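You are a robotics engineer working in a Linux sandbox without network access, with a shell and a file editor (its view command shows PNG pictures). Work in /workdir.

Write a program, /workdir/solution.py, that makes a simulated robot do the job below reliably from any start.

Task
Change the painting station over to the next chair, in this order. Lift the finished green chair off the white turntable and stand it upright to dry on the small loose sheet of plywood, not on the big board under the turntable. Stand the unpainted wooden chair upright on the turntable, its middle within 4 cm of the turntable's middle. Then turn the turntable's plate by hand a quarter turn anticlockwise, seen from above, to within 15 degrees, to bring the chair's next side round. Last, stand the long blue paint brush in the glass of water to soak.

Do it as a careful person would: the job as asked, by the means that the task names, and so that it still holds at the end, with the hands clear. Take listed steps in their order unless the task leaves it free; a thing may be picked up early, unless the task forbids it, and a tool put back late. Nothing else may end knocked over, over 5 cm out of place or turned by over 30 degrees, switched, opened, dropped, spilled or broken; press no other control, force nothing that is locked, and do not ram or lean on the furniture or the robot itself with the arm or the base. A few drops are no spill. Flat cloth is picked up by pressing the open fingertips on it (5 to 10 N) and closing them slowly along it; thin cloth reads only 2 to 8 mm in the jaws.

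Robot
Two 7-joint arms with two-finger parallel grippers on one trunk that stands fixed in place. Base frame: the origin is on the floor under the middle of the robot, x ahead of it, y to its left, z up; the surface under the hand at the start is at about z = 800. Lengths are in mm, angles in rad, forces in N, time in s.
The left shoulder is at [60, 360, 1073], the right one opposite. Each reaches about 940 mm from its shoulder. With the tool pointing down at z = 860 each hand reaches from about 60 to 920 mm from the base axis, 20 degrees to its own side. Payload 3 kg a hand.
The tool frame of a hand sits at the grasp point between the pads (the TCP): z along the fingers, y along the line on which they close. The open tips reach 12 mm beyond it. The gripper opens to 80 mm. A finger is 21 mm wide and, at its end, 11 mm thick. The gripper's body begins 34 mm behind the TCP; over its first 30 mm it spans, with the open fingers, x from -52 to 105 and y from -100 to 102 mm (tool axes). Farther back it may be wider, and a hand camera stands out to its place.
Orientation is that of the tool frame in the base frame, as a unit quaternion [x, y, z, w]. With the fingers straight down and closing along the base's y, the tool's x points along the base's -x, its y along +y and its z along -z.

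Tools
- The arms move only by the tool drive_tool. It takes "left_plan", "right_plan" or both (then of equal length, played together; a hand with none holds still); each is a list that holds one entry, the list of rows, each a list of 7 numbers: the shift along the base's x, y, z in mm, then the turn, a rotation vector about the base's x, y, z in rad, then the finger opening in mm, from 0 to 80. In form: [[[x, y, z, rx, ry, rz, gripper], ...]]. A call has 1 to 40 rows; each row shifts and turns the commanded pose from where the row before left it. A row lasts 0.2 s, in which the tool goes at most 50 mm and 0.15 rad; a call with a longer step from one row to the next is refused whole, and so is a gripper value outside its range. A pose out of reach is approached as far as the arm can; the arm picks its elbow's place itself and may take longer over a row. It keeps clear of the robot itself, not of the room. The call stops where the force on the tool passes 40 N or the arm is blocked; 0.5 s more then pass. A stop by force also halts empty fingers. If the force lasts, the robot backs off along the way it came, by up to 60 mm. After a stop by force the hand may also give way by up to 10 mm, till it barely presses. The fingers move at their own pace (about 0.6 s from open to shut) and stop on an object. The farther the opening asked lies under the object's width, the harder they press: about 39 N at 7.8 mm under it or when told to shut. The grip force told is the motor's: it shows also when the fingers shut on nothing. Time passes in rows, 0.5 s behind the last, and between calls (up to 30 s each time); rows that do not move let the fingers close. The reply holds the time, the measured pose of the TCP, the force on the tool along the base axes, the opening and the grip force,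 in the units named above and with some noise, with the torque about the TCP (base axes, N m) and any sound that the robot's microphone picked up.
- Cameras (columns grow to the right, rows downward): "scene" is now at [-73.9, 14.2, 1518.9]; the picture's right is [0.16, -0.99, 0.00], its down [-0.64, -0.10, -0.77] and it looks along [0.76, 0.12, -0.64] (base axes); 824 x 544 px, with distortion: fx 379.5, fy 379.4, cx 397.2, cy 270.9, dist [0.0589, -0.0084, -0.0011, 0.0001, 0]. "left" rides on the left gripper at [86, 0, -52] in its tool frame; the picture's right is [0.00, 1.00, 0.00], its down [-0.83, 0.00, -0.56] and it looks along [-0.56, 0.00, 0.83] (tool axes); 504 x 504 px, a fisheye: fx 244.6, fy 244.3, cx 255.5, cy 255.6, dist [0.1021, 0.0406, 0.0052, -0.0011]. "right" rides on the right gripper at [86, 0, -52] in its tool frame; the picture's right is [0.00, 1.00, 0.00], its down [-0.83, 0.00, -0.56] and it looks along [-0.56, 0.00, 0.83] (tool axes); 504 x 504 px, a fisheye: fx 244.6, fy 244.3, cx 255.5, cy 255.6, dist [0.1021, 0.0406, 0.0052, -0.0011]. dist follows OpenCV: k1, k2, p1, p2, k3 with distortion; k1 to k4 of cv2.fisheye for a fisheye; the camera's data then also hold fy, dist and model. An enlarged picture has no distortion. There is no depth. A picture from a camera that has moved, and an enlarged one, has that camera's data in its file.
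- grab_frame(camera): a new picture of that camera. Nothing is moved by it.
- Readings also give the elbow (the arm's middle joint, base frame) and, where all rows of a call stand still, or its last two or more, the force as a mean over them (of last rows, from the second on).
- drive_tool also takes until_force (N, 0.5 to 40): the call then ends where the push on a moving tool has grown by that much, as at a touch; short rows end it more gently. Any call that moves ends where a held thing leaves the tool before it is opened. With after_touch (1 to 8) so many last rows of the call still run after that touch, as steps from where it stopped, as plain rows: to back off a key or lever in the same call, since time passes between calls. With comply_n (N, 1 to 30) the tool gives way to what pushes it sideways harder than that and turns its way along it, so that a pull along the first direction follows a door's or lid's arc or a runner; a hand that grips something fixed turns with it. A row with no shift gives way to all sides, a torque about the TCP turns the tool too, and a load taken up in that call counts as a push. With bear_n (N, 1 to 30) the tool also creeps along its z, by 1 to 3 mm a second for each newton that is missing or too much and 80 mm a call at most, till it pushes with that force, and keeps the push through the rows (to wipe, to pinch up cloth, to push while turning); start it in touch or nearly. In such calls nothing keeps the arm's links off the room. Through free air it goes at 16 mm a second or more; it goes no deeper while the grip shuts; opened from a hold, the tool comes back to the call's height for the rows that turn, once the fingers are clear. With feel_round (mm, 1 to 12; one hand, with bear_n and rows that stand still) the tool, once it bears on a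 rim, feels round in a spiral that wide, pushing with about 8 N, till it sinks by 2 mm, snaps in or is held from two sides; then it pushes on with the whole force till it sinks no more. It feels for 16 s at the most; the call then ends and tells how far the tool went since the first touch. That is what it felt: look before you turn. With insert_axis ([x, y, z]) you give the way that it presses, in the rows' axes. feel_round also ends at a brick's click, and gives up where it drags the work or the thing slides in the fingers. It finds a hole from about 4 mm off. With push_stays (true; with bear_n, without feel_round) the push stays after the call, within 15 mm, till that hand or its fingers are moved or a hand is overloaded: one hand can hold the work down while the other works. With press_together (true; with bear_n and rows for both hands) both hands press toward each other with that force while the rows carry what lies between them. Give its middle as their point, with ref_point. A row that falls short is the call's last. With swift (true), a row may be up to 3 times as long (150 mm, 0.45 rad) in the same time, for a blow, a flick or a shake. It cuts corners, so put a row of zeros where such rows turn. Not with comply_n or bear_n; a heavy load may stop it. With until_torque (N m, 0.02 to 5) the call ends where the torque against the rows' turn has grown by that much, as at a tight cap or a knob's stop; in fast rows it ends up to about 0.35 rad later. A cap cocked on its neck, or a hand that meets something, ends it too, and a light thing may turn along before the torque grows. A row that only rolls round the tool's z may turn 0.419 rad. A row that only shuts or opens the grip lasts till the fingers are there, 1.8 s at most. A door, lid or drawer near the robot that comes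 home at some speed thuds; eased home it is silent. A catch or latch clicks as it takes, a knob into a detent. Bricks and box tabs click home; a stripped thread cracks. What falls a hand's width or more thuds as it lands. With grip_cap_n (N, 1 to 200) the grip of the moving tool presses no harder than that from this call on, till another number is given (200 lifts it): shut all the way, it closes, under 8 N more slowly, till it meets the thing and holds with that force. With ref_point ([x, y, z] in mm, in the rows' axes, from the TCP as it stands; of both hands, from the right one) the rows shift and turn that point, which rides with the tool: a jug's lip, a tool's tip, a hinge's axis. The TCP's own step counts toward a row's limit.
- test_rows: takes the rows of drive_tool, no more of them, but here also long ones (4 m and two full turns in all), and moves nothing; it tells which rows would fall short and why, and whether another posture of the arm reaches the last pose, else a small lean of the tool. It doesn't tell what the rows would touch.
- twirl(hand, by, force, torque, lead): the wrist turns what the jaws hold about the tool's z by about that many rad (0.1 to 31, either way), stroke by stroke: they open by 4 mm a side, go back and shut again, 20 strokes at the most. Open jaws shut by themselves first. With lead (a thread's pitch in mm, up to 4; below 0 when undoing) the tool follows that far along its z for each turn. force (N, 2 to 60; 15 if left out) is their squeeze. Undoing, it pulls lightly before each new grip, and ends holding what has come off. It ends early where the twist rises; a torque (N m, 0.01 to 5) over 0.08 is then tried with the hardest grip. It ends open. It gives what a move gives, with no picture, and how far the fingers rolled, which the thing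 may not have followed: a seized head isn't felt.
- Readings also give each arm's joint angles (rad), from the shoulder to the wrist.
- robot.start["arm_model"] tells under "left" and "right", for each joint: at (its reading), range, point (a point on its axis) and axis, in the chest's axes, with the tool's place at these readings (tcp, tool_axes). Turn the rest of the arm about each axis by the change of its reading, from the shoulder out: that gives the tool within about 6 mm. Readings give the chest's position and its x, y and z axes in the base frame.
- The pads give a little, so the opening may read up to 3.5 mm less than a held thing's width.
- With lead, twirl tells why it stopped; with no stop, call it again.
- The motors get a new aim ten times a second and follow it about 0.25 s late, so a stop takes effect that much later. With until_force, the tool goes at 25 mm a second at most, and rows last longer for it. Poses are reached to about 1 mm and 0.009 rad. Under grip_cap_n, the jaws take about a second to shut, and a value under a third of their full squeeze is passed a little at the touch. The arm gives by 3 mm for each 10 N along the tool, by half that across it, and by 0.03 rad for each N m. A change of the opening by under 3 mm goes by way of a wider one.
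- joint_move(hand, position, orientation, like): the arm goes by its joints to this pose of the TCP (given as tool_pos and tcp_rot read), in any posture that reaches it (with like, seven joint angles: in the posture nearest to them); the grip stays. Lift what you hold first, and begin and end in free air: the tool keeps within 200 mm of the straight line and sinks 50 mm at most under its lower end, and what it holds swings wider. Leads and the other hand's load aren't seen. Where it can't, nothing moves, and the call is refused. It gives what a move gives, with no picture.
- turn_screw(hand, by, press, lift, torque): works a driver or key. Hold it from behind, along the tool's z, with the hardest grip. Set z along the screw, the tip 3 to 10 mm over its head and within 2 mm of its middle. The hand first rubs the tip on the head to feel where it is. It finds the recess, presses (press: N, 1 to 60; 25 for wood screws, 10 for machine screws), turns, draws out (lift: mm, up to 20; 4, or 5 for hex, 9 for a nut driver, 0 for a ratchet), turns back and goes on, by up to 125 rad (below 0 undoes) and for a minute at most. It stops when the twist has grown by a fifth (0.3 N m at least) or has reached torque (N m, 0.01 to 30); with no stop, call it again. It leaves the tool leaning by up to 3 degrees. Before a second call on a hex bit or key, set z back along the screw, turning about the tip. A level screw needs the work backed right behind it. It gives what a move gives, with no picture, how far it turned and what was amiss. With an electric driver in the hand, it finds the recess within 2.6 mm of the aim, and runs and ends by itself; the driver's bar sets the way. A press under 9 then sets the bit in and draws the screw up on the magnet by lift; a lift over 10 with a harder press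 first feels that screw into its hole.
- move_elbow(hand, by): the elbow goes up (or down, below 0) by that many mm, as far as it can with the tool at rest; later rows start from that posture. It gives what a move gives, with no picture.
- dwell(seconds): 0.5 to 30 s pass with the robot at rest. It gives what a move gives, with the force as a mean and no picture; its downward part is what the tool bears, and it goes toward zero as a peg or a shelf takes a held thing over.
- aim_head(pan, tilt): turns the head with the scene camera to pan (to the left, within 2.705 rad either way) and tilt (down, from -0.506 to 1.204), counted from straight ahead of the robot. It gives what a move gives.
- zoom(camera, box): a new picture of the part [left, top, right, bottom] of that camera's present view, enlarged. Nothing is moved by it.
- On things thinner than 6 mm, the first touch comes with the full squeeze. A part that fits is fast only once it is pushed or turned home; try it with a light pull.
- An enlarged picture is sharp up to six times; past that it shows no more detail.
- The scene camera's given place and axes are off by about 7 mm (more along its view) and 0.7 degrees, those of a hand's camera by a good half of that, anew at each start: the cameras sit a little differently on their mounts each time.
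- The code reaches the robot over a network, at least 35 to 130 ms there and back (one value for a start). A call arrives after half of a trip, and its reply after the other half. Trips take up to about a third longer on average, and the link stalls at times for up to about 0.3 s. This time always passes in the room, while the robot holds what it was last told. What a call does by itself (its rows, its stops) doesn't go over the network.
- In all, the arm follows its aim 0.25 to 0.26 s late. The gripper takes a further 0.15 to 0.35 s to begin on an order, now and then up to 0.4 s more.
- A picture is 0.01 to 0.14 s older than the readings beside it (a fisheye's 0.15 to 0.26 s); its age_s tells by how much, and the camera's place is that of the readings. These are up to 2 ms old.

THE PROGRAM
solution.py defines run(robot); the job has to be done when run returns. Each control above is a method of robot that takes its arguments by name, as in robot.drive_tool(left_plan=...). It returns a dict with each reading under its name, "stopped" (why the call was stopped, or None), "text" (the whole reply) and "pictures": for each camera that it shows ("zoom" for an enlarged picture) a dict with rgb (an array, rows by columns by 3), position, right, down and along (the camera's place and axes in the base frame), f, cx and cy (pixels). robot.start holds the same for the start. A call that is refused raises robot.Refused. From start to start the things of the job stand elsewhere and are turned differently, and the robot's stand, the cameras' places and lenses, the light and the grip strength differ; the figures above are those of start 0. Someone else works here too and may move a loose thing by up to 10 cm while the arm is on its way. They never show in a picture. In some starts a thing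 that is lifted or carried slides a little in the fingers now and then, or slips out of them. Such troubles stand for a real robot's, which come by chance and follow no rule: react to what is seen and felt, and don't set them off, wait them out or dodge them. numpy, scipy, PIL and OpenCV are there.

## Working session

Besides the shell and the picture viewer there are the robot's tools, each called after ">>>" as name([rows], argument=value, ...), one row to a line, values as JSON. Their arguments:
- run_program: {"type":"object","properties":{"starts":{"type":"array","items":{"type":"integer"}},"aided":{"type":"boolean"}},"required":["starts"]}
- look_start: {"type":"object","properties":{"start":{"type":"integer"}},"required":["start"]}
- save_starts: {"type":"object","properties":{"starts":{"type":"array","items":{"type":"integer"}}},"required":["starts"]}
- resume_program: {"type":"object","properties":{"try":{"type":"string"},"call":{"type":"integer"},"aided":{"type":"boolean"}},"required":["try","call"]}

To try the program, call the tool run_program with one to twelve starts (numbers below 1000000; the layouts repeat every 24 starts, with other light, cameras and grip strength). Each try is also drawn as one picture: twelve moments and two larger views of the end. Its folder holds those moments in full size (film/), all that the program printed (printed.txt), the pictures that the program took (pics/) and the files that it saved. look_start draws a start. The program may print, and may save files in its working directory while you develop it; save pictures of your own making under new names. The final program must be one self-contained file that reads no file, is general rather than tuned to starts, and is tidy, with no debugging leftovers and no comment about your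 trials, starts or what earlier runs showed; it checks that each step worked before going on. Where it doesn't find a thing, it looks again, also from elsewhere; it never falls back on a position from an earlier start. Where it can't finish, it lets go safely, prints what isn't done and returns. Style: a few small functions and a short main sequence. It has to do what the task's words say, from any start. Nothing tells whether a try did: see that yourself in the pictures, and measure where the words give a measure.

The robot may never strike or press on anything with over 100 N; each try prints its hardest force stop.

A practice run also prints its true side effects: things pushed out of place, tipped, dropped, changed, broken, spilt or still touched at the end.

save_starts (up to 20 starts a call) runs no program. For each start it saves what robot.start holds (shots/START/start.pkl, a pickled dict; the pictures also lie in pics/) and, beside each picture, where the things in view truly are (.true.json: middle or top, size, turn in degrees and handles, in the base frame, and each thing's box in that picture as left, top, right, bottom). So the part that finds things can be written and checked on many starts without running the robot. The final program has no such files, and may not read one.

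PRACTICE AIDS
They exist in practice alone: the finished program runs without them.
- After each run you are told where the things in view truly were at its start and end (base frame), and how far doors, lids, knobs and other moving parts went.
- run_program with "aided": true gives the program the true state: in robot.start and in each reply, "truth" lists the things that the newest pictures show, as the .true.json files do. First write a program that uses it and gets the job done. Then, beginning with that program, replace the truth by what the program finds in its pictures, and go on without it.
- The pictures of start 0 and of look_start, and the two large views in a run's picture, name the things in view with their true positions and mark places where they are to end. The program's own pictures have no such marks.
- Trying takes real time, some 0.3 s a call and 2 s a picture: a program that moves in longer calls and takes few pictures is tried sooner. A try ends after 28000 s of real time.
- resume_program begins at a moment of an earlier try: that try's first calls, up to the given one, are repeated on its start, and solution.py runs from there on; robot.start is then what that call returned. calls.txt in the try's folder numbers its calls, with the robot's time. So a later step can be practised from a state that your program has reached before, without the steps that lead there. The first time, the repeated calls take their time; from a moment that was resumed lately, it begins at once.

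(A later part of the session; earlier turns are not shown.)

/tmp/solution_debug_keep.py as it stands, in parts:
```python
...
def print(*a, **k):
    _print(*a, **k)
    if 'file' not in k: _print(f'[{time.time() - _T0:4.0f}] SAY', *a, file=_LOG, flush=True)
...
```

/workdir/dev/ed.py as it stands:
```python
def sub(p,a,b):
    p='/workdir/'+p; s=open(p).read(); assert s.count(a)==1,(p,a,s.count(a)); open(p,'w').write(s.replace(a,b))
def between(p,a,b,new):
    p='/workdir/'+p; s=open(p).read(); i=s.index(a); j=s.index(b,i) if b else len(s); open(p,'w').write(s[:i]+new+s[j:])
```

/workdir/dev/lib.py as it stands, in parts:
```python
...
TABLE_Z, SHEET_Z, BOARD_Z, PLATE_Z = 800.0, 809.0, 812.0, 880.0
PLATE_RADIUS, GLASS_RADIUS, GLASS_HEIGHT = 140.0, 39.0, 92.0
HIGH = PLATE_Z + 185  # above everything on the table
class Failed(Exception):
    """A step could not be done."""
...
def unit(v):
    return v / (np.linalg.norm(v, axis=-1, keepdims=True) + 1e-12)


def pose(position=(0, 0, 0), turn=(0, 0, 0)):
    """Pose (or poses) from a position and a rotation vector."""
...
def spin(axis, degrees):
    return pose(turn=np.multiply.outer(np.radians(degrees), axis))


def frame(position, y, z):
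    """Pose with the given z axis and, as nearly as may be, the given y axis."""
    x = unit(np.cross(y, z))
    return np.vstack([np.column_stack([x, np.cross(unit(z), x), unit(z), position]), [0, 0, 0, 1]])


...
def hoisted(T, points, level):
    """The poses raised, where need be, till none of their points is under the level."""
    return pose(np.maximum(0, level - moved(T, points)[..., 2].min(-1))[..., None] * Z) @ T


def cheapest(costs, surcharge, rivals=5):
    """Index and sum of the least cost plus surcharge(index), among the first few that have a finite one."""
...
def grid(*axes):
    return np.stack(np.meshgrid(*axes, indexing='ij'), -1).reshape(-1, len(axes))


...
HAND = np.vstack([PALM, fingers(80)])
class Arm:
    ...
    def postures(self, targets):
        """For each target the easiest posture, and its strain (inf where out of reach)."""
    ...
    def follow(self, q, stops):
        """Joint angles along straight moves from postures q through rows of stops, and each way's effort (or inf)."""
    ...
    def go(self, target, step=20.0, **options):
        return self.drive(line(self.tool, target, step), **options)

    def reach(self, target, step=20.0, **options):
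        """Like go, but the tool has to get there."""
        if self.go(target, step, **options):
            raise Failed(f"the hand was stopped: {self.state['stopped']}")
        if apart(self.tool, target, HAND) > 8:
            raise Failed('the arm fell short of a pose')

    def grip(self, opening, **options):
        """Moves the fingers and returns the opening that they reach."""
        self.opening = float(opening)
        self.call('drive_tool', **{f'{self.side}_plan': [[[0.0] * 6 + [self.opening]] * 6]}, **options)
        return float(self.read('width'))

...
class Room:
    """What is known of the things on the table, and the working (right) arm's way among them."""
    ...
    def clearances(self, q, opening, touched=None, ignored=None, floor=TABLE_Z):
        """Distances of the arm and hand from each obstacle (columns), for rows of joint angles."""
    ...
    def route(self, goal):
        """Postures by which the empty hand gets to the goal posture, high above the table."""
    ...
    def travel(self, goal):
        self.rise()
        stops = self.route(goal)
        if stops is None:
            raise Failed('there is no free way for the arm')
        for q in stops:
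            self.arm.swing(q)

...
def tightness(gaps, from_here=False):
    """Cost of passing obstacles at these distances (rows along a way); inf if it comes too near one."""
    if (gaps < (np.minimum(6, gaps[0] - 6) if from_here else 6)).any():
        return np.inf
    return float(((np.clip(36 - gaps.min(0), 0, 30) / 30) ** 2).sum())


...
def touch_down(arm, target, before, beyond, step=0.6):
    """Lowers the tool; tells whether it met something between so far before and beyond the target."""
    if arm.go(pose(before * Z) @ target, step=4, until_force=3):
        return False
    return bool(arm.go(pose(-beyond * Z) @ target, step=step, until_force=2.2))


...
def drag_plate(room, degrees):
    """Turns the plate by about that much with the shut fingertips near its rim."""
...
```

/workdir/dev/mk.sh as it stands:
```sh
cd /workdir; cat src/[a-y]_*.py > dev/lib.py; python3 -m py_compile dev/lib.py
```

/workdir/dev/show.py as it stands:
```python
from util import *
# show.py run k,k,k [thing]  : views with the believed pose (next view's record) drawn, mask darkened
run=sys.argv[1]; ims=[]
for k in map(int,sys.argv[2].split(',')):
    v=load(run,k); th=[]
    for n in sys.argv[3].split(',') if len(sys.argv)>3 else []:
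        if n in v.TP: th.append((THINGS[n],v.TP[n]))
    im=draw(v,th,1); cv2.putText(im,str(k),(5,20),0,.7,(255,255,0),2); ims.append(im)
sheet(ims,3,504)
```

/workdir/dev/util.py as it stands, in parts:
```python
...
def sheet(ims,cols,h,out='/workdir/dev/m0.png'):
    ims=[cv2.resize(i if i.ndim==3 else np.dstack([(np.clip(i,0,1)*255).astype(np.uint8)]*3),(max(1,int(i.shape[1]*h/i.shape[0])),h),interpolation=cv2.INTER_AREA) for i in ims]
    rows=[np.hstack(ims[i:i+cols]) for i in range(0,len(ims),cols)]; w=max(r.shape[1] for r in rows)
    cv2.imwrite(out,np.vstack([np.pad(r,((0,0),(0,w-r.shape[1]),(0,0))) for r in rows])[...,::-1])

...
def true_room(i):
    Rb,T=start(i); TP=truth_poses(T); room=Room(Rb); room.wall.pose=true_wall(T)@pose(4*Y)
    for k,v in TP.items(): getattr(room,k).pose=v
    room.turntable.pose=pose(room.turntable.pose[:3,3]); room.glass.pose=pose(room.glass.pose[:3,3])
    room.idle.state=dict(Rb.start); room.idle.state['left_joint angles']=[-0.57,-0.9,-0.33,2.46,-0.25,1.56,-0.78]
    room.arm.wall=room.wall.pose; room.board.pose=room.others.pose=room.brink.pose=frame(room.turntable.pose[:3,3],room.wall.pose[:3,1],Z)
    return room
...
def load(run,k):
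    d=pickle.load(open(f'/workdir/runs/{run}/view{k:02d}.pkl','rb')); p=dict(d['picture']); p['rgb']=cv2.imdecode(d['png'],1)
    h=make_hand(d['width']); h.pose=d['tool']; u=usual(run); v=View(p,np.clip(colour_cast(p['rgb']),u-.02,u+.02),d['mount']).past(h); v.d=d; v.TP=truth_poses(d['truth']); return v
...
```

>>> resume_program(try="runs/015_start122", call=64)

```text
start 122: the program ran to its end; ended at 784 s after 259 calls; force stops 20, the hardest at 40 N; side effects: none; picture: runs/020_start122/film.png
truly, at the start (base frame, mm): finished model chair middle [963.0, -377.0, 965.0], turned -54.0 degrees; plywood sheet middle [378.0, 128.0, 804.0], turned 115.0 degrees; small wooden chair middle [693.0, -425.0, 885.0], turned 73.0 degrees; turntable top [924.0, -391.0, 880.0], turned -180.0 degrees; turntable plate middle [924.0, -391.0, 872.0], turned to 0.0 degrees (shut 0.0, open 90.0); blue art brush middle [334.0, -444.0, 805.0], turned -10.0 degrees; rinsing glass middle [293.0, -330.0, 846.0], turned 142.0 degrees
truly, at the end (base frame, mm): finished model chair middle [372.0, 122.0, 894.0], turned -36.0 degrees; plywood sheet middle [378.0, 128.0, 804.0], turned 115.0 degrees; small wooden chair middle [927.0, -393.0, 965.0], turned 105.0 degrees; turntable top [924.0, -391.0, 880.0], turned 90.0 degrees; turntable plate middle [924.0, -391.0, 872.0], turned to -90.4 degrees (shut 0.0, open 90.0); blue art brush middle [334.0, -444.0, 805.0], turned -10.0 degrees; rinsing glass middle [293.0, -330.0, 846.0], turned 142.0 degrees; servo lead middle [1072.0, -271.0, 811.0]; grey elbow wire middle [855.0, 44.0, 946.0]; red elbow wire middle [857.0, 48.0, 947.0]; teach arm fore link middle [854.0, 33.0, 890.0], turned to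 0.0 degrees (shut 0.0, open 100.0); teach arm upper link middle [863.0, 58.0, 927.0], turned to -0.0 degrees (shut 0.0, open 60.0); grey signal wire middle [922.0, 37.0, 863.0]; yellow signal wire middle [919.0, 42.0, 868.0]; green signal wire middle [923.0, 48.0, 863.0]; turntable knob middle [1083.0, -54.0, 840.0], turned to -0.0 degrees (shut -135.0, open 135.0)
truly, parts that move: turntable plate turns from 0 (shut) to 90 (open) degrees: 0 at the start, -92 to 59.7 on the way, -90.4 at the end; teach arm upper link turns from 0 (shut) to 60 (open) degrees: -0 at the start, -0 to -0 on the way, -0 at the end; teach arm fore link turns from 0 (shut) to 100 (open) degrees: 0 at the start, 0 to 0 on the way, 0 at the end; teach arm swivel turns from 0 (shut) to -45 (open) degrees: -0 at the start, -0 to -0 on the way, -0 at the end; turntable knob turns from -135 (shut) to 135 (open) degrees: -0 at the start, -0 to -0 on the way, -0 at the end; yellow play button slides from 0 (shut) to 1 (open) mm: -0 at the start, -0 to -0 on the way, -0 at the end; teach arm hand turns from 0 (shut) to 110 (open) degrees: 0 at the start, 0 to 0 on the way, 0 at the end
fast 16 . 16 . 18 . . . 17 20 17 17
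late . . . . . . . . . . . .
halves 12 12 . . 14 14 . 20 15 17 12 13
whole . . 30 31 30 31 . . . . . .
```

```bash
cd /workdir; cp dev/lib.py solution.py; cat >> solution.py <<'EOF'

import pickle
np.set_printoptions(suppress=True, precision=2, linewidth=220)
def run(robot):
    room = Room(robot); arm = room.arm
    d = pickle.load(open('/workdir/runs/015_start122/view14.pkl', 'rb'))
    for t in room.things + [room.wall]: t.pose = d['poses'][t.name]
    arm.wall = room.wall.pose
    room.board.pose = room.others.pose = room.brink.pose = frame(room.turntable.pose[:3, 3], room.wall.pose[:3, 1], Z)
    room.wooden.pose = pose((926.2, -385.1, 880)) @ spin(Z, -165)
    old = arm.drive
    def drive(path, **o):
        if 'bear_n' not in o: return old(path, **o)
        core = path[3:-1]
        def plain(p): return np.concatenate([p[:1]] * 3 + [p, p[-1:]])
        def tilted(p, by): return p @ spin(Y, by)
        variants = dict(second=lambda p: p[16:], whole=lambda p: p, tiltA=lambda p: tilted(p, 12), tiltB=lambda p: tilted(p, -12))
        for tag, f in variants.items():
            out = []
            for n in range(6):
                for way, p in (('forth', f(core)), ('back', f(core[::-1]))):
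                    arm.go(pose(10 * Z) @ arm.tool); arm.go(pose(10 * Z) @ p[0]); touch_down(arm, p[0], 5, 4)
                    old(pose((arm.tool - p[0])[2, 3] * Z) @ plain(p), **o)
                    out.append((arm.state['stopped'] or '')[15:17] or '.')
            print(tag, p[0][:3, 2], ' '.join(out))
    arm.drive = drive
    drag_plate(room, 90)
EOF
```

```text
(no output)
```

>>> resume_program(try="runs/015_start122", call=64)

```text
start 122: the program ran to its end; ended at 786 s after 247 calls; force stops 6, the hardest at 40 N; side effects: none; picture: runs/021_start122/film.png
truly, at the start (base frame, mm): finished model chair middle [963.0, -377.0, 965.0], turned -54.0 degrees; plywood sheet middle [378.0, 128.0, 804.0], turned 115.0 degrees; small wooden chair middle [693.0, -425.0, 885.0], turned 73.0 degrees; turntable top [924.0, -391.0, 880.0], turned -180.0 degrees; turntable plate middle [924.0, -391.0, 872.0], turned to 0.0 degrees (shut 0.0, open 90.0); blue art brush middle [334.0, -444.0, 805.0], turned -10.0 degrees; rinsing glass middle [293.0, -330.0, 846.0], turned 142.0 degrees
truly, at the end (base frame, mm): finished model chair middle [372.0, 122.0, 894.0], turned -36.0 degrees; plywood sheet middle [378.0, 128.0, 804.0], turned 115.0 degrees; small wooden chair middle [927.0, -393.0, 965.0], turned 103.0 degrees; turntable top [924.0, -391.0, 880.0], turned 88.0 degrees; turntable plate middle [924.0, -391.0, 872.0], turned to -91.9 degrees (shut 0.0, open 90.0); blue art brush middle [334.0, -444.0, 805.0], turned -10.0 degrees; rinsing glass middle [293.0, -330.0, 846.0], turned 142.0 degrees; servo lead middle [1072.0, -271.0, 811.0]; teach arm fore link middle [854.0, 33.0, 890.0], turned to 0.0 degrees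 (shut 0.0, open 100.0); teach arm upper link middle [863.0, 58.0, 927.0], turned to -0.0 degrees (shut 0.0, open 60.0); grey signal wire middle [922.0, 37.0, 863.0]; yellow signal wire middle [919.0, 42.0, 868.0]; turntable knob middle [1083.0, -54.0, 840.0], turned to -0.0 degrees (shut -135.0, open 135.0); green signal wire middle [923.0, 48.0, 863.0]; yellow play button middle [1053.0, -23.0, 839.0], slid to -0.0 (shut 0.0, open 1.0); silver base wire middle [931.0, 17.0, 822.0]
truly, parts that move: turntable plate turns from 0 (shut) to 90 (open) degrees: 0 at the start, -92 to 48.8 on the way, -91.9 at the end; teach arm upper link turns from 0 (shut) to 60 (open) degrees: -0 at the start, -0 to -0 on the way, -0 at the end; teach arm fore link turns from 0 (shut) to 100 (open) degrees: 0 at the start, 0 to 0 on the way, 0 at the end; teach arm swivel turns from 0 (shut) to -45 (open) degrees: -0 at the start, -0 to -0 on the way, -0 at the end; turntable knob turns from -135 (shut) to 135 (open) degrees: -0 at the start, -0 to -0 on the way, -0 at the end; yellow play button slides from 0 (shut) to 1 (open) mm: -0 at the start, -0 to -0 on the way, -0 at the end; teach arm hand turns from 0 (shut) to 110 (open) degrees: 0 at the start, 0 to 0 on the way, 0 at the end
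second [ 0.55 -0.17 -0.82] 14 . . . . . . . 12 . . .
whole [ 0.55 -0.17 -0.82] . . . . 25 . . . . . 28 33
tiltA [ 0.7  -0.21 -0.68] . . . . . . . . . . . .
tiltB [ 0.37 -0.11 -0.92] . . . . . . . . . 36 . .
```

```bash
cd /workdir/dev; cat ed.py; cat t9.py; cat > e1.py <<'EOF'
from ed import *
between('src/h_hand.py', 'def drag_plate(room, degrees):', "    room.travel(q[i])\n    arm.grip(0)\n    arm.reach(pose(30 * Z) @ arcs[0][i])", '''def plan_drag(room, degrees):
    """An arc for the shut fingertips near the plate's rim, pulling rather than shoving: (posture above, tool poses)."""
    arm, centre = room.arm, room.turntable.pose[:3, 3] * (1, 1, 0) + PLATE_Z * Z
    outward = np.degrees(np.arctan2(*(centre - arm.shoulder)[1::-1]))
    middles, tilts, yaws, shares = grid(outward + np.arange(100, 261, 10), (45, 55, 65), range(-30, 31, 15), (0, 0.4)).T
    arcs = []
    for turn in np.linspace(-degrees / 2, degrees / 2, int(abs(degrees) / 3) + 2):
        tips = (pose(centre) @ spin(Z, middles + turn) @ pose((PLATE_RADIUS - 18, 0, 15.5)))[:, :3, 3]
        arcs.append(pose(tips) @ spin(Z, outward + yaws + shares * turn) @ spin(Y, 180 - tilts) @ spin(Z, 180))
    arcs = np.array(arcs)
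    shove = (unit(np.diff(arcs[..., :3, 3], axis=0)) * arcs[1:, :, :3, 2]).sum(2).max(0)
    first, last = hoisted(pose(30 * Z) @ arcs[[0, -1]] @ pose(-20 * Z), HAND, HIGH + 5)
    q, strain = arm.postures(first)
    tracks, effort = arm.follow(q, [first, pose(30 * Z) @ arcs[0], *arcs[::4], arcs[-1], pose(30 * Z) @ arcs[-1], last])
    i, _ = cheapest(strain + effort + np.abs(tilts - 50) / 60 + np.maximum(0, shove),
                    lambda i: tightness(room.clearances(tracks[i], 0, room.turntable)))
    if i is None:
        raise Failed("the plate's rim is out of reach")
    return q[i], arcs[:, i]


def drag_plate(room, degrees):
    """Turns the plate by about that much."""
    arm, centre, (hover, arc) = room.arm, room.turntable.pose[:3, 3], plan_drag(room, degrees)
''')
EOF
python e1.py; cd ..; grep -n "def drag_plate" -A 22 src/h_hand.py
```

```text
def sub(p,a,b):
    p='/workdir/'+p; s=open(p).read(); assert s.count(a)==1,(p,a,s.count(a)); open(p,'w').write(s.replace(a,b))
def between(p,a,b,new):
    p='/workdir/'+p; s=open(p).read(); i=s.index(a); j=s.index(b,i) if b else len(s); open(p,'w').write(s[:i]+new+s[j:])
# plans for every layout from the truth
from util import *
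import lib
def describe(room,thing,goals):
    t0=time.time(); out=[]
    for _ in range(4):
        p=plan_move(room,thing,goals)
        if p is None:
            try: q,a,b=plan_push(room,thing)
            except Failed: out.append('NONE'); thing.pose=goals.base.pose@goals.poses[0]; break
            d=(b-a)[:3,3]; thing.pose=pose(0.72*d)@thing.pose
            out.append(f'PUSH {d[:2].round()} at {moved(np.linalg.inv(pose(-0.72*d)@thing.pose),a[None,:3,3])[0].round()} t{np.degrees(np.arccos(min(1,-a[2,2]))):.0f}'+('' if room.route(q) else ' NOROUTE')); continue
        g=thing.grasps[p.index]; tool=thing.pose@g.tool; q,st=room.arm.postures(tool[None]); stops,gi,cost=plan_carry(room,q[0],thing,g,p.goals)
        cl=room.clearances(q,g.opening,thing).min(); thing.pose=p.goals.base.pose@p.goals.poses[gi]
        out.append(f'{thing.name[:2]}>{p.goals.base.name[:2]} w{g.width} {g.tool[2 if thing.outlined else 0,3]:.0f} t{np.degrees(np.arccos(-tool[2,2])):.0f} cl{cl:.0f} c{p.cost:.1f}'+('' if room.route(p.hover) else ' NOROUTE'))
        if p.goals is goals: break
    return ', '.join(out)+f' {time.time()-t0:.0f}s'
if __name__=='__main__':
  for i in eval(sys.argv[1]):
    room=true_room(i); out=[]
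    lib.bring=lambda room,eyes,thing,goals,arrived: out.append(describe(room,thing,goals))
    move_green_chair(room,None); move_wooden_chair(room,None); soak_brush(room,None)
    print(i,' | '.join(out),flush=True)
324:def drag_plate(room, degrees):
325-    """Turns the plate by about that much."""
326-    arm, centre, (hover, arc) = room.arm, room.turntable.pose[:3, 3], plan_drag(room, degrees)
327-    room.travel(q[i])
328-    arm.grip(0)
329-    arm.reach(pose(30 * Z) @ arcs[0][i])
330-    if touch_down(arm, arcs[0][i], 9, 6):
331-        height = pose((arm.tool - arcs[0][i])[2, 3] * Z)
332-        arm.drive(np.array([height @ tools[i] for tools in arcs[:1] * 3 + arcs + arcs[-1:]]), bear_n=4, insert_axis=[0, 0, -1])
333-        room.wooden.pose = pose(centre, np.radians(degrees) * Z) @ pose(-centre) @ room.wooden.pose
334-    arm.go(pose(30 * Z) @ arm.tool, step=6)
335-    arm.go(hoisted(arm.tool @ pose(-20 * Z), HAND, HIGH + 5))
```

```bash
cd /workdir/dev; cat > e1.py <<'EOF'
from ed import *
between('src/h_hand.py', "    room.travel(q[i])\n    arm.grip(0)\n    arm.reach(pose(30 * Z) @ arcs[0][i])", "        room.wooden.pose = pose(centre", '''    room.travel(hover)
    arm.grip(0)
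    arm.reach(pose(30 * Z) @ arc[0])
    if touch_down(arm, arc[0], 9, 6):
        path = pose((arm.tool - arc[0])[2, 3] * Z) @ arc[np.r_[0, 0, 0, :len(arc), -1]]
        arm.drive(path, bear_n=4, insert_axis=[0, 0, -1])
''')
EOF
python e1.py; cd ..; sh dev/mk.sh; cd dev; cat > t54.py <<'EOF'
from util import *
for i in range(24):
    room=true_room(i); room.green.pose=room.sheet.pose; room.wooden.pose=pose(80*Z)@room.turntable.pose; out=[]
    for deg in (90,-12,30):
        try:
            q,arc=plan_drag(room,deg)
        except Failed as e: out.append('NONE'); continue
        shove=(unit(np.diff(arc[:,:3,3],axis=0))*arc[1:,:3,2]).sum(1).max()
        tr,ef=room.arm.follow(room.arm.postures(arc[:1])[0],[a[None] for a in arc[::4]])
        out.append(f'tilt {np.degrees(np.arccos(-arc[0,2,2])):.0f} shove {shove:.2f} effort {ef[0]:.2f} cl {room.clearances(tr[0],0,room.turntable).min():.0f} q4 {tr[0,:,3].min():.2f} q6 {tr[0,:,5].min():.2f}'+('' if room.route(q) else ' NOROUTE'))
    print(i,room.turntable.pose[:2,3],' | '.join(out),flush=True)
EOF
OMP_NUM_THREADS=1 python t54.py
```

```text
0 [ 974. -341.] tilt 45 shove 0.49 effort 0.29 cl 18 q4 0.80 q6 0.19 | tilt 45 shove 0.06 effort 0.01 cl 29 q4 1.68 q6 -0.13 | tilt 45 shove -0.20 effort 0.04 cl 18 q4 1.46 q6 -0.09
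1 [ 923. -341.] tilt 45 shove 0.49 effort 0.26 cl 18 q4 1.25 q6 0.14 | tilt 45 shove 0.06 effort 0.11 cl 29 q4 1.91 q6 -0.24 | tilt 45 shove -0.20 effort 0.10 cl 18 q4 1.73 q6 -0.21
2 [ 924. -391.] tilt 45 shove 0.39 effort 0.28 cl 17 q4 1.09 q6 0.15 | tilt 45 shove -0.06 effort 0.11 cl 25 q4 1.88 q6 -0.24 | tilt 45 shove -0.20 effort 0.10 cl 18 q4 1.72 q6 -0.21
3 [ 974. -341.] tilt 45 shove 0.49 effort 0.28 cl 18 q4 0.80 q6 0.19 | tilt 45 shove 0.06 effort 0.01 cl 29 q4 1.68 q6 -0.13 | tilt 45 shove -0.08 effort 0.04 cl 18 q4 1.55 q6 -0.12
4 [ 974. -391.] tilt 45 shove 0.44 effort 0.18 cl 18 q4 1.16 q6 -0.04 | tilt 45 shove 0.06 effort 0.02 cl 29 q4 1.68 q6 -0.13 | tilt 45 shove -0.08 effort 0.03 cl 18 q4 1.55 q6 -0.12
5 [ 923. -391.] tilt 45 shove 0.49 effort 0.26 cl 18 q4 1.25 q6 0.14 | tilt 45 shove -0.06 effort 0.11 cl 25 q4 1.89 q6 -0.24 | tilt 45 shove -0.20 effort 0.10 cl 18 q4 1.73 q6 -0.21
6 [ 924. -341.] tilt 45 shove 0.49 effort 0.26 cl 18 q4 1.24 q6 0.14 | tilt 45 shove -0.24 effort 0.07 cl 18 q4 1.88 q6 -0.18 | tilt 45 shove -0.31 effort 0.07 cl 17 q4 1.63 q6 -0.18
7 [ 924. -341.] tilt 45 shove 0.49 effort 0.26 cl 18 q4 1.24 q6 0.14 | tilt 45 shove -0.24 effort 0.07 cl 18 q4 1.88 q6 -0.19 | tilt 45 shove -0.20 effort 0.10 cl 18 q4 1.72 q6 -0.21
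8 [ 874. -341.] tilt 45 shove 0.49 effort 0.32 cl 18 q4 1.51 q6 0.13 | tilt 45 shove -0.06 effort 0.19 cl 25 q4 1.86 q6 0.29 | tilt 45 shove -0.08 effort 0.17 cl 18 q4 1.60 q6 0.32
9 [ 873. -341.] tilt 45 shove 0.49 effort 0.32 cl 18 q4 1.51 q6 0.13 | tilt 45 shove -0.06 effort 0.19 cl 25 q4 1.86 q6 0.30 | tilt 45 shove -0.08 effort 0.17 cl 18 q4 1.61 q6 0.32
10 [  518. -1071.] tilt 45 shove 0.49 effort 0.28 cl 18 q4 1.35 q6 0.13 | tilt 45 shove -0.30 effort 0.12 cl 18 q4 1.87 q6 -0.24 | tilt 45 shove -0.20 effort 0.14 cl 18 q4 1.35 q6 0.36
11 [ 874. -341.] tilt 45 shove 0.49 effort 0.32 cl 18 q4 1.51 q6 0.14 | tilt 45 shove -0.06 effort 0.18 cl 25 q4 1.86 q6 0.28 | tilt 45 shove -0.08 effort 0.17 cl 18 q4 1.60 q6 0.34
12 [ 924. -341.] tilt 45 shove 0.49 effort 0.25 cl 18 q4 1.25 q6 0.13 | tilt 45 shove 0.06 effort 0.11 cl 29 q4 1.91 q6 -0.24 | tilt 45 shove -0.20 effort 0.10 cl 18 q4 1.72 q6 -0.21
13 [ 924. -391.] tilt 45 shove 0.39 effort 0.28 cl 17 q4 1.09 q6 0.15 | tilt 45 shove -0.06 effort 0.11 cl 25 q4 1.88 q6 -0.24 | tilt 45 shove -0.20 effort 0.10 cl 18 q4 1.72 q6 -0.21
14 [ 874. -341.] tilt 45 shove 0.49 effort 0.32 cl 18 q4 1.51 q6 0.13 | tilt 45 shove -0.06 effort 0.19 cl 25 q4 1.86 q6 0.31 | tilt 45 shove -0.08 effort 0.17 cl 18 q4 1.60 q6 0.33
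15 [ 924. -341.] tilt 45 shove 0.49 effort 0.25 cl 18 q4 1.25 q6 0.14 | tilt 45 shove 0.06 effort 0.11 cl 29 q4 1.91 q6 -0.24 | tilt 45 shove -0.20 effort 0.10 cl 18 q4 1.73 q6 -0.21
16 [ 924. -391.] tilt 45 shove 0.39 effort 0.28 cl 17 q4 1.09 q6 0.15 | tilt 45 shove -0.06 effort 0.11 cl 25 q4 1.88 q6 -0.24 | tilt 45 shove -0.20 effort 0.09 cl 18 q4 1.72 q6 -0.21
17 [ 924. -391.] tilt 45 shove 0.39 effort 0.28 cl 17 q4 1.09 q6 0.16 | tilt 45 shove -0.06 effort 0.11 cl 25 q4 1.88 q6 -0.24 | tilt 45 shove -0.20 effort 0.10 cl 18 q4 1.72 q6 -0.21
18 [ 873. -341.] tilt 45 shove 0.49 effort 0.32 cl 18 q4 1.51 q6 0.13 | tilt 45 shove -0.06 effort 0.19 cl 25 q4 1.86 q6 0.31 | tilt 45 shove -0.08 effort 0.17 cl 18 q4 1.61 q6 0.33
19 [ 974. -341.] tilt 45 shove 0.49 effort 0.29 cl 18 q4 0.80 q6 0.19 | tilt 45 shove 0.06 effort 0.01 cl 29 q4 1.68 q6 -0.13 | tilt 45 shove -0.08 effort 0.03 cl 18 q4 1.55 q6 -0.12
20 [ 923. -391.] tilt 45 shove 0.39 effort 0.28 cl 17 q4 1.09 q6 0.16 | tilt 45 shove -0.06 effort 0.11 cl 25 q4 1.89 q6 -0.24 | tilt 45 shove -0.20 effort 0.10 cl 18 q4 1.73 q6 -0.21
21 [ 974. -341.] tilt 45 shove 0.49 effort 0.29 cl 18 q4 0.80 q6 0.19 | tilt 45 shove 0.06 effort 0.01 cl 29 q4 1.68 q6 -0.13 | tilt 45 shove -0.08 effort 0.04 cl 18 q4 1.55 q6 -0.12
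22 [ 924. -341.] tilt 45 shove 0.49 effort 0.25 cl 18 q4 1.25 q6 0.13 | tilt 45 shove 0.06 effort 0.11 cl 28 q4 1.91 q6 -0.24 | tilt 45 shove -0.20 effort 0.10 cl 18 q4 1.72 q6 -0.21
23 [ 924. -391.] tilt 45 shove 0.39 effort 0.27 cl 17 q4 1.09 q6 0.15 | tilt 45 shove -0.06 effort 0.11 cl 25 q4 1.88 q6 -0.24 | tilt 45 shove -0.20 effort 0.10 cl 18 q4 1.72 q6 -0.21
```

```bash
cd /workdir; cp dev/lib.py solution.py; cat >> solution.py <<'EOF'

import pickle
np.set_printoptions(suppress=True, precision=2, linewidth=220)
def run(robot):
    room = Room(robot); arm = room.arm
    d = pickle.load(open('/workdir/runs/015_start122/view14.pkl', 'rb'))
    for t in room.things + [room.wall]: t.pose = d['poses'][t.name]
    arm.wall = room.wall.pose
    room.board.pose = room.others.pose = room.brink.pose = frame(room.turntable.pose[:3, 3], room.wall.pose[:3, 1], Z)
    room.wooden.pose = pose((926.2, -385.1, 880)) @ spin(Z, -165)
    old = arm.drive
    def drive(path, **o):
        if 'bear_n' not in o: return old(path, **o)
        core = path[3:-1]
        def plain(p): return np.concatenate([p[:1]] * 3 + [p, p[-1:]])
        out = []
        for n in range(16):
            for way, p in (('forth', core), ('back', core[::-1])):
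                arm.go(pose(10 * Z) @ arm.tool); arm.go(pose(10 * Z) @ p[0]); touch_down(arm, p[0], 5, 4)
                old(pose((arm.tool - p[0])[2, 3] * Z) @ plain(p), **o)
                out.append((arm.state['stopped'] or '')[15:17] or '.')
        print(core[0][:3, 2], core[-1][:3, 2], core[0][:3, 3], core[-1][:3, 3], ' '.join(out))
    arm.drive = drive
    drag_plate(room, 90)
EOF
```

```text
(no output)
```

>>> resume_program(try="runs/015_start122", call=64)

```text
start 122: the program ran to its end; ended at 607 s after 167 calls; force stops 2, the hardest at 40 N; side effects: none; picture: runs/022_start122/film.png
truly, at the start (base frame, mm): finished model chair middle [963.0, -377.0, 965.0], turned -54.0 degrees; plywood sheet middle [378.0, 128.0, 804.0], turned 115.0 degrees; small wooden chair middle [693.0, -425.0, 885.0], turned 73.0 degrees; turntable top [924.0, -391.0, 880.0], turned -180.0 degrees; turntable plate middle [924.0, -391.0, 872.0], turned to 0.0 degrees (shut 0.0, open 90.0); blue art brush middle [334.0, -444.0, 805.0], turned -10.0 degrees; rinsing glass middle [293.0, -330.0, 846.0], turned 142.0 degrees
truly, at the end (base frame, mm): finished model chair middle [372.0, 122.0, 894.0], turned -36.0 degrees; plywood sheet middle [378.0, 128.0, 804.0], turned 115.0 degrees; small wooden chair middle [927.0, -389.0, 965.0], turned 162.0 degrees; turntable top [924.0, -391.0, 880.0], turned 147.0 degrees; turntable plate middle [924.0, -391.0, 872.0], turned to -33.3 degrees (shut 0.0, open 90.0); blue art brush middle [334.0, -444.0, 805.0], turned -10.0 degrees; rinsing glass middle [293.0, -330.0, 846.0], turned 142.0 degrees; servo lead middle [1072.0, -271.0, 811.0]; teach arm fore link middle [854.0, 33.0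, 890.0], turned to 0.0 degrees (shut 0.0, open 100.0); teach arm upper link middle [863.0, 58.0, 927.0], turned to -0.0 degrees (shut 0.0, open 60.0); turntable knob middle [1083.0, -54.0, 840.0], turned to -0.0 degrees (shut -135.0, open 135.0); grey signal wire middle [922.0, 37.0, 863.0]; yellow signal wire middle [919.0, 42.0, 868.0]; yellow play button middle [1053.0, -23.0, 839.0], slid to -0.0 (shut 0.0, open 1.0); power switch middle [1027.0, 6.0, 845.0], turned to 0.0 degrees (shut 0.0, open 28.0); green signal wire middle [923.0, 48.0, 863.0]
truly, parts that move: turntable plate turns from 0 (shut) to 90 (open) degrees: 0 at the start, -39 to 86.7 on the way, -33.3 at the end; teach arm upper link turns from 0 (shut) to 60 (open) degrees: -0 at the start, -0 to -0 on the way, -0 at the end; teach arm fore link turns from 0 (shut) to 100 (open) degrees: 0 at the start, 0 to 0 on the way, 0 at the end; teach arm swivel turns from 0 (shut) to -45 (open) degrees: -0 at the start, -0 to -0 on the way, -0 at the end; turntable knob turns from -135 (shut) to 135 (open) degrees: -0 at the start, -0 to -0 on the way, -0 at the end; yellow play button slides from 0 (shut) to 1 (open) mm: -0 at the start, -0 to -0 on the way, -0 at the end; power switch turns from 0 (shut) to 28 (open) degrees: 0 at the start, 0 to 0 on the way, 0 at the end; teach arm hand turns from 0 (shut) to 110 (open) degrees: 0 at the start, 0 to 0 on the way, 0 at the end
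[ 0.6  -0.37 -0.71] [ 0.6  -0.37 -0.71] [ 917.26 -264.34  895.8 ] [ 802.39 -393.07  895.8 ] . . . . . . . . . . . . 32 . . . . . . . 31 . . . . . . . . . . .
```

```bash
cd /workdir; sed -n 18,75p runs/015_start130/log.txt | cut -c1-260
```

```text
[  71] #16 VIEW 3 q [-0.48, 0.34, 0.05, 1.48, 0.26, 1.84, -0.51]
[  76] search plywood sheet inf 1.00 [ 539.4 -462.2  800. ] yaw 39.1 tilt 0.0
[  78] search glass inf 0.64 [ 319.4 -633.   800. ] yaw 0.0 tilt 0.0
[  87] search wooden chair inf 0.64 [ 595. -477.  894.] yaw -51.2 tilt 0.0
[  95]   #17 joint r t 55.0 [ 443.5 -722.6 1100.2] F [ 0.2  0.3 -0.8] w 80.1   
[  96]   #18 joint r t 56.6 [ 238.3 -809.5 1087.9] F [-0.7 -0.7  0.1] w 80.1   
[  99] #20 VIEW 4 q [-1.23, -0.28, 0.03, 2.37, 0.04, 0.92, -0.18]
[ 103] search glass inf 1.18 [ 321.1 -637.8  800. ] yaw 0.0 tilt 0.0
[ 107] search green chair inf 0.72 [  582.7 -1127.2   965. ] yaw -99.6 tilt 0.0
[ 112] search wooden chair inf 0.90 [ 297.2 -946.5  885. ] yaw 48.4 tilt 0.0
[ 117]   #21 joint r t 69.5 [ 264.9 -589.1 1112.1] F [-1.1  1.  -0.2] w 80.1   
[ 120] #23 VIEW 5 q [-0.72, -0.44, 0.06, 2.4, -0.26, 1.7, 0.5]
[ 125] search glass inf 1.01 [ 319.2 -635.6  800. ] yaw 0.0 tilt 0.0
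[ 127] search brush inf 0.93 [ 134.5 -676.   803.6] yaw 107.9 tilt 0.0
[ 144]   #24 joint r t 82.9 [ 556.8 -549.8 1088.3] F [0.4 0.8 0. ] w 80.1   
[ 149] #26 VIEW 6 q [-0.49, -0.12, 0.15, 2.19, -0.09, 0.96, 0.75]
[ 153] search plywood sheet inf 0.86 [ 540.2 -463.3  800. ] yaw 39.2 tilt 0.0
[ 156] search glass inf 1.12 [ 321.  -635.5  800. ] yaw 0.0 tilt 0.0
[ 170] search wooden chair inf 0.82 [ 294.1 -948.9  885. ] yaw 49.0 tilt 0.0
[ 174] PLAN green chair to plywood sheet (np.int64(169), 8, array([-28. , -34.7, 127. ]), 'z', [-0.17, -0.99, 0.0])
[ 198]   #27 joint r t 104.6 [ 568.5 -759.4 1139. ] F [ 0.5 -0.7 -0.6] w 80.1   
[ 202]   #28 joint r t 106.6 [ 578.9 -911.9 1255.6] F [-0.5 -0.4  0.2] w 80.1   
[ 205]   #29 joint r t 108.7 [  565.5 -1023.9  1124.9] F [ 0.3  0.1 -0.4] w 80.1   
[ 209] #31 VIEW 7 q [-0.5, 0.72, -0.4, 1.33, -1.66, 0.9, -0.85]
[ 209] track green chair True 0.97 [  578.  -1121.6   965. ] yaw -100.9 tilt 0.0
[ 213]   #32 drive r t 112.8 [  562.8 -1019.3  1007.4] F [-0.3  0.5 -0.3] w 44.0   
[ 219] #34 VIEW 8 q [-0.5, 0.88, -0.38, 1.34, -1.69, 0.96, -0.68]
[ 219] track green chair True 0.90 [  577.8 -1121.4   965. ] yaw -100.8 tilt 0.0
[ 226]   #35 drive r t 118.5 [  547.4 -1087.8  1007.3] F [ 0.2 -0.9  0.3] w 44.0 {'until_force': 3}  
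[ 231]   #36 drive r t 120.9 [  547.5 -1087.7  1007.7] F [ 0.2 -0.6  3.7] w 9.9   
[ 231] pick ok
[ 237]   #37 drive r t 123.3 [  547.4 -1087.7  1061.6] F [ 0.1 -0.2 -0.4] w 9.9   
[ 248]   #38 drive r t 128.7 [ 525.6 -537.8 1009.2] F [0.  0.5 0.7] w 0.0  stopped in row 25 (right hand): the held thing left the tool; the commanded pose is now the measured one 
[ 248] put RAISED Failed('the hand was stopped: stopped in row 25 (right hand): the held thing left the tool; the commanded pose is now the measured one')
[ 248] SAY Trying again: the hand was stopped: stopped in row 25 (right hand): the held thing left the tool; the commanded pose is now the measured one
[ 251]   #39 drive r t 130.1 [ 524.6 -540.1 1125.5] F [ 0.2 -0.1 -0.9] w 0.0   
[ 254]   #40 drive r t 132.4 [ 525.  -540.2 1125.6] F [ 1.1  0.4 -0.4] w 79.9   
[ 258]   #41 joint r t 134.2 [ 617.5 -418.2 1122.1] F [-0.1 -0.5  0.5] w 79.9   
[ 262] #43 VIEW 9 q [0.06, 0.3, 0.08, 1.6, -0.66, 1.79, -0.86]
[ 268] search green chair 150 0.78 [ 510.2 -474.1  851.8] yaw -147.4 tilt 89.9
[ 278]   #44 joint r t 143.3 [ 537.5 -281.3 1135.5] F [ 0.5 -0.1  0.2] w 79.9   
[ 281]   #45 joint r t 144.9 [ 425.5 -197.  1130.7] F [-0.6  0.1 -0.3] w 79.9   
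[ 285] #47 VIEW 10 q [0.36, -0.21, 0.35, 2.2, -0.56, 1.69, 0.39]
[ 288] search green chair 150 0.84 [ 513.1 -481.7  841.2] yaw -149.0 tilt 87.5
[ 288] track plywood sheet True 0.90 [ 541.5 -463.3  800. ] yaw 39.2 tilt 0.0
[ 289] track glass True 1.00 [ 321.  -632.8  800. ] yaw 0.0 tilt 0.0
[ 289] track wooden chair True 0.87 [ 298.6 -943.4  885. ] yaw 48.9 tilt 0.0
[ 301] PLAN green chair to plywood sheet (np.int64(155), 67, array([ 0., 31., 63.]), 'z', [0.09, -0.2, -0.98])
[ 315]   #48 joint r t 159.9 [ 519.2 -488.  1085.6] F [-0.2 -0.5 -0.8] w 79.9   
[ 321] #50 VIEW 11 q [-0.37, -0.3, 0.15, 2.39, -0.17, 0.92, 0.89]
[ 321] track plywood sheet True 0.94 [ 539.8 -463.4  800. ] yaw 39.1 tilt 0.0
[ 322] track glass True 1.21 [ 320.5 -635.9  800. ] yaw 0.0 tilt 0.0
[ 322] track wooden chair True 0.89 [ 294.7 -948.1  885. ] yaw 49.3 tilt 0.0
[ 323] track green chair True 0.94 [ 511.7 -479.4  844.3] yaw -148.7 tilt 84.8
[ 327]   #51 drive r t 164.7 [ 518.9 -489.7  940. ] F [-0.8 -0.8  0.7] w 79.9   
[ 331] #53 VIEW 12 q [-0.39, -0.04, 0.13, 2.53, -0.22, 0.55, 0.95]
[ 332] track plywood sheet True 0.93 [ 540.3 -462.6  800. ] yaw 39.1 tilt 0.0
[ 332] track green chair True 0.91 [ 512.3 -478.5  845.8] yaw -148.9 tilt 84.3
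```

```bash
cd /workdir/dev; cat > e1.py <<'EOF'
from ed import *
sub('src/h_hand.py', """        tips = (pose(centre) @ spin(Z, middles + turn) @ pose((PLATE_RADIUS - 18, 0, 15.5)))[:, :3, 3]
""", """        radius = PLATE_RADIUS - 15 - abs(degrees / 2 - turn) / 8  # widening, so that the tips can only slip backward
        tips = (pose(centre) @ spin(Z, middles + turn) @ pose((radius, 0, 15.5)))[:, :3, 3]
""")
EOF
python e1.py; cd ..; sh dev/mk.sh; tail -n 27 solution.py > /tmp/tail.py; cat dev/lib.py /tmp/tail.py > solution.py; sed -i 's/for n in range(16):/for n in range(20):/' solution.py; tail -n 30 solution.py | head -12; sed -n 75,135p runs/015_start130/log.txt | cut -c1-260
```

```text
    except Failed as trouble:
        print(f'Gave up: {trouble}. Not done: ' + '; '.join(text for _, text in steps))
        room.rise()
    except Failed as trouble:
        print(f'Gave up: {trouble}. Not done: ' + '; '.join(text for _, text in steps))
        room.rise()

import pickle
np.set_printoptions(suppress=True, precision=2, linewidth=220)
def run(robot):
    room = Room(robot); arm = room.arm
    d = pickle.load(open('/workdir/runs/015_start122/view14.pkl', 'rb'))
[ 332] track green chair True 0.91 [ 512.3 -478.5  845.8] yaw -148.9 tilt 84.3
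[ 339]   #54 drive r t 170.8 [ 526.5 -499.   875.1] F [ 0.4  0.1 -0.1] w 79.9 {'until_force': 3}  
[ 344]   #55 drive r t 173.0 [ 526.6 -499.1  875.2] F [-0.2 -0.8  0.3] w 69.0   
[ 344] pick ok
[ 354]   #56 drive r t 177.7 [ 526.3 -499.9 1006.2] F [ 0.3 -0.1 -1. ] w 69.1   
[ 363]   #57 drive r t 182.1 [ 545.4 -488.8 1002.1] F [-0.3  0.9  0.3] w 68.9   
[ 369] #59 VIEW 13 q [-0.59, 0.48, -0.01, 1.81, 0.83, 1.91, 0.61]
[ 375] hold green chair shift 0.0 [ 538.3 -458.1 1023.7] yaw -170.4 tilt 0.5 assumed [ 538.3 -458.1 1023.7] yaw -170.4 tilt 0.5
[ 377] track plywood sheet True 0.00 [ 540.3 -462.6  800. ] yaw 39.1 tilt 0.0
[ 388]   #60 drive r t 189.2 [ 545.6 -487.3 1001.8] F [ 0.   0.4 -0.9] w 68.9   
[ 398]   #61 drive r t 194.8 [ 546.4 -487.8  901.3] F [-0.8  0.2 -0.4] w 68.9 {'until_force': 3}  
[ 404]   #62 drive r t 197.1 [ 546.  -487.7  893.7] F [-1.4  0.9 -0.6] w 68.9 {'until_force': 2.2} stopped in row 9 (right hand): the force on the tool changed by as much as was asked; the commanded pose now l 
[ 409] #64 VIEW 14 q [-0.61, 0.68, 0.02, 1.79, 0.81, 1.78, 0.5]
[ 413] hold green chair shift 59.0 [ 539.6 -438.6  903.8] yaw -171.7 tilt 22.1 assumed [ 539.7 -456.9  916.1] yaw -170.9 tilt 0.6
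[ 413] put RAISED Failed('there is no way to set the green chair down')
[ 413] SAY Trying again: there is no way to set the green chair down
[ 414] put RAISED Failed('there is no way to set the green chair down')
[ 414] put RAISED Failed('there is no way to set the green chair down')
[ 414] put RAISED Failed('there is no way to set the green chair down')
[ 426]   #65 drive r t 205.6 [ 545.6 -487.4  951.7] F [-0.4 -0.2 -2. ] w 68.9   
[ 431]   #66 drive r t 208.1 [ 540.7 -598.4  958.3] F [ 0.2 -0.1  1.1] w 0.1  stopped in row 10 (right hand): the held thing left the tool; the commanded pose is now the measured one 
[ 431] put RAISED Failed('the hand was stopped: stopped in row 10 (right hand): the held thing left the tool; the commanded pose is now the measured one')
[ 434]   #67 drive r t 209.8 [ 541.7 -596.6 1095.8] F [-0.6  0.7 -0.1] w 0.1   
[ 437]   #68 drive r t 212.2 [ 541.7 -596.4 1095.9] F [0.1 0.7 0.1] w 79.6   
[ 440]   #69 joint r t 214.0 [ 510.9 -683.3 1153.5] F [-0.1  0.7  1.1] w 79.6   
[ 444] #71 VIEW 15 q [-0.8, 0.28, 0.04, 1.47, 0.36, 1.85, -0.31]
[ 474] search green chair 150 0.57 [ 557.9 -423.9  844.4] yaw 170.2 tilt 113.6
[ 495]   #72 joint r t 233.9 [ 539.9 -669.9 1154.8] F [-0.2  0.   0. ] w 79.6   
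[ 498]   #73 joint r t 235.6 [ 567.7 -654.3 1155.1] F [-0.2  0.6 -0.9] w 79.6   
[ 500]   #74 joint r t 237.3 [ 595.7 -636.3 1156.2] F [ 0.2  0.5 -0.6] w 79.6   
[ 502]   #75 joint r t 239.0 [ 622.4 -613.8 1156.5] F [-0.2 -0.4 -0.3] w 79.6   
[ 507] #77 VIEW 16 q [-0.49, 0.55, 0.08, 1.02, 0.0, 1.99, -3.03]
[ 545] search green chair 280 0.84 [ 549.2 -392.8  839.9] yaw -176.6 tilt 84.6
[ 546] track plywood sheet True 0.96 [ 534.7 -459.2  800. ] yaw 39.2 tilt 0.0
[ 547] track glass True 0.99 [ 317.2 -634.1  800. ] yaw 0.0 tilt 0.0
[ 549] track brush True 0.69 [ 128.4 -669.7  803.6] yaw 109.7 tilt 0.0
[ 571] PLAN green chair to plywood sheet (np.int64(187), 67, array([  0. , -36.7, 126.7]), 'z', [-0.0, -0.06, -1.0])
[ 600]   #78 joint r t 272.0 [ 633.1 -564.1 1152.9] F [ 0.3 -0.3  0.6] w 79.6   
[ 604]   #79 joint r t 273.8 [ 633.3 -515.8 1145.6] F [-0.3  0.2 -0.4] w 79.6   
[ 605]   #80 joint r t 275.6 [ 623.3 -467.4 1134.7] F [0.  0.  0.1] w 79.6   
[ 607]   #81 joint r t 277.4 [ 605.3 -423.5 1121.2] F [ 0.2 -0.7  0.2] w 79.6   
[ 609]   #82 joint r t 279.3 [ 578.9 -382.  1104.1] F [-0.2 -1.  -0.3] w 79.6   
[ 611]   #83 joint r t 281.1 [ 546.3 -343.9 1083.6] F [-0.4  0.  -0.2] w 79.6   
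[ 617] #85 VIEW 17 q [0.08, -0.18, -0.02, 2.24, -0.08, 1.09, 1.6]
[ 617] track plywood sheet True 0.94 [ 538.8 -463.5  800. ] yaw 39.4 tilt 0.0
[ 618] track brush True 0.84 [ 130.7 -679.1  803.6] yaw 109.4 tilt 0.0
[ 618] track green chair True 0.95 [ 553.5 -401.1  841.8] yaw -176.4 tilt 83.3
[ 624]   #86 drive r t 286.3 [ 551.8 -351.9  880.3] F [-0.5  0.   0.8] w 79.6   
[ 632] #88 VIEW 18 q [0.06, 0.16, -0.04, 2.43, -0.06, 0.55, 1.59]
[ 632] track green chair True 0.91 [ 554.7 -399.2  845.4] yaw -176.8 tilt 84.5
[ 636]   #89 drive r t 291.8 [ 550.3 -354.6  821.5] F [0.5 0.2 0.3] w 79.6 {'until_force': 3} stopped in row 16 (right hand): the force on the tool changed by as much as was asked; the commanded pose now  
[ 639]   #90 drive r t 293.6 [ 550.4 -354.5  821.6] F [ 0.4 -0.8 -0.7] w 79.6   
[ 642]   #91 drive r t 295.6 [ 550.8 -349.9  891.4] F [0.7 0.2 0.3] w 79.6   
[ 644]   #92 drive r t 297.6 [ 551.6 -350.2 1083.4] F [-0.1  0.  -0.4] w 79.6   
[ 644] pick RAISED Failed("the hand was stopped: stopped in row 16 (right hand): the force on the tool changed by as much as was asked; the commanded pose now lies on the row's line, as far along as the tool got")
[ 644] SAY Trying again: the hand was stopped: stopped in row 16 (right hand): the force on the tool changed by as much as was asked; the commanded pose now lies on the row's line, as far along as the tool got
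[ 647]   #93 joint r t 299.2 [ 525.  -345.7 1089.1] F [-0.4  0.7  0.9] w 79.6   
[ 653] #95 VIEW 19 q [-0.13, -0.3, 0.18, 2.36, -0.08, 1.02, 1.14]
[ 655] search green chair 150 0.89 [ 555.2 -401.3  842.3] yaw -175.7 tilt 84.3
[ 656] track plywood sheet True 0.98 [ 539.6 -463.6  800. ] yaw 39.4 tilt 0.0
[ 657] track glass True 1.04 [ 318.5 -636.9  800. ] yaw 0.0 tilt 0.0
```

>>> resume_program(try="runs/015_start122", call=64)

```text
start 122: the program ran to its end; ended at 713 s after 207 calls; force stops 2, the hardest at 40 N; side effects: none; picture: runs/023_start122/film.png
truly, at the start (base frame, mm): finished model chair middle [963.0, -377.0, 965.0], turned -54.0 degrees; plywood sheet middle [378.0, 128.0, 804.0], turned 115.0 degrees; small wooden chair middle [693.0, -425.0, 885.0], turned 73.0 degrees; turntable top [924.0, -391.0, 880.0], turned -180.0 degrees; turntable plate middle [924.0, -391.0, 872.0], turned to 0.0 degrees (shut 0.0, open 90.0); blue art brush middle [334.0, -444.0, 805.0], turned -10.0 degrees; rinsing glass middle [293.0, -330.0, 846.0], turned 142.0 degrees
truly, at the end (base frame, mm): finished model chair middle [372.0, 122.0, 894.0], turned -36.0 degrees; plywood sheet middle [378.0, 128.0, 804.0], turned 115.0 degrees; small wooden chair middle [925.0, -388.0, 965.0], turned -161.0 degrees; turntable top [924.0, -391.0, 880.0], turned -176.0 degrees; turntable plate middle [924.0, -391.0, 872.0], turned to 4.1 degrees (shut 0.0, open 90.0); blue art brush middle [334.0, -444.0, 805.0], turned -10.0 degrees; rinsing glass middle [293.0, -330.0, 846.0], turned 142.0 degrees; servo lead middle [1072.0, -271.0, 811.0]; grey elbow wire middle [855.0, 44.0, 946.0]; red elbow wire middle [857.0, 48.0, 947.0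]; teach arm fore link middle [854.0, 33.0, 890.0], turned to 0.0 degrees (shut 0.0, open 100.0); teach arm upper link middle [863.0, 58.0, 927.0], turned to -0.0 degrees (shut 0.0, open 60.0); grey signal wire middle [922.0, 37.0, 863.0]; yellow signal wire middle [919.0, 42.0, 868.0]; turntable knob middle [1083.0, -54.0, 840.0], turned to -0.0 degrees (shut -135.0, open 135.0); green signal wire middle [923.0, 48.0, 863.0]
truly, parts that move: turntable plate turns from 0 (shut) to 90 (open) degrees: 0 at the start, -3.2 to 92 on the way, 4.1 at the end; teach arm upper link turns from 0 (shut) to 60 (open) degrees: -0 at the start, -0 to -0 on the way, -0 at the end; teach arm fore link turns from 0 (shut) to 100 (open) degrees: 0 at the start, 0 to 0 on the way, 0 at the end; teach arm swivel turns from 0 (shut) to -45 (open) degrees: -0 at the start, -0 to -0 on the way, -0 at the end; turntable knob turns from -135 (shut) to 135 (open) degrees: -0 at the start, -0 to -0 on the way, -0 at the end; yellow play button slides from 0 (shut) to 1 (open) mm: -0 at the start, -0 to -0 on the way, -0 at the end
[ 0.68 -0.2  -0.71] [ 0.68 -0.2  -0.71] [ 879.28 -281.63  895.8 ] [ 809.34 -435.49  895.8 ] . . . . . . . . . . . . . . . . . . . . . . . . . . . 13 32 . . . . . . . . . . .
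```

```bash
cd /workdir/dev; cat t35.py | head -30; python show.py 015_start130 12,13,14,15,16,18
```

```text
from t9 import *
from collections import Counter
def est_room(run,k,i):
    room=true_room(i); d=pickle.load(open(f'/workdir/runs/{run}/view{k:02d}.pkl','rb'))
    for t in room.things+[room.wall]:
        if __name__=='__main__': print(t.name,t.pose[:3,3],heading(t.pose).round(1),d['poses'][t.name][:3,3],heading(d['poses'][t.name]).round(1))
        t.pose=d['poses'][t.name]
    room.arm.wall=room.wall.pose; room.board.pose=room.others.pose=room.brink.pose=frame(room.turntable.pose[:3,3],room.wall.pose[:3,1],Z)
    return room
def why(room,th):
    arm=room.arm
    tools=th.pose@np.array([g.tool for g in th.grasps]); which=np.flatnonzero(moved(tools,PALM)[...,2].min(1)>TABLE_Z+15); tools=tools[which]
    q,costs=arm.postures(tools); tracks,effort=arm.follow(q,[tools,tools@BACK,hoisted(tools@BACK,HAND,HIGH+5)])
    names=['ballfloor','palmfloor','floor']+[o.name[:5] for o in room.obstacles()]+['base','idle']; C=Counter(); best=[]
    for k in range(len(which)):
        if not np.isfinite(costs[k]+effort[k]): C['reach']+=1; continue
        gr=th.grasps[which[k]]; c=room.clearances(tracks[k],gr.opening,th).min(0); best.append((round(c.min()),names[c.argmin()],gr.width,int(gr.tool[2,3])))
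        if c.min()<6: C[names[c.argmin()]]+=1; continue
        C['carry ok' if plan_carry(room,q[k],th,gr,free_places(room,th,th.pose))[0] else 'carry']+=1
    print(dict(C),sorted(best)[-8:])
if __name__=='__main__':
    room=est_room('011_start70',int(sys.argv[1]),22); why(room,room.wooden)
```

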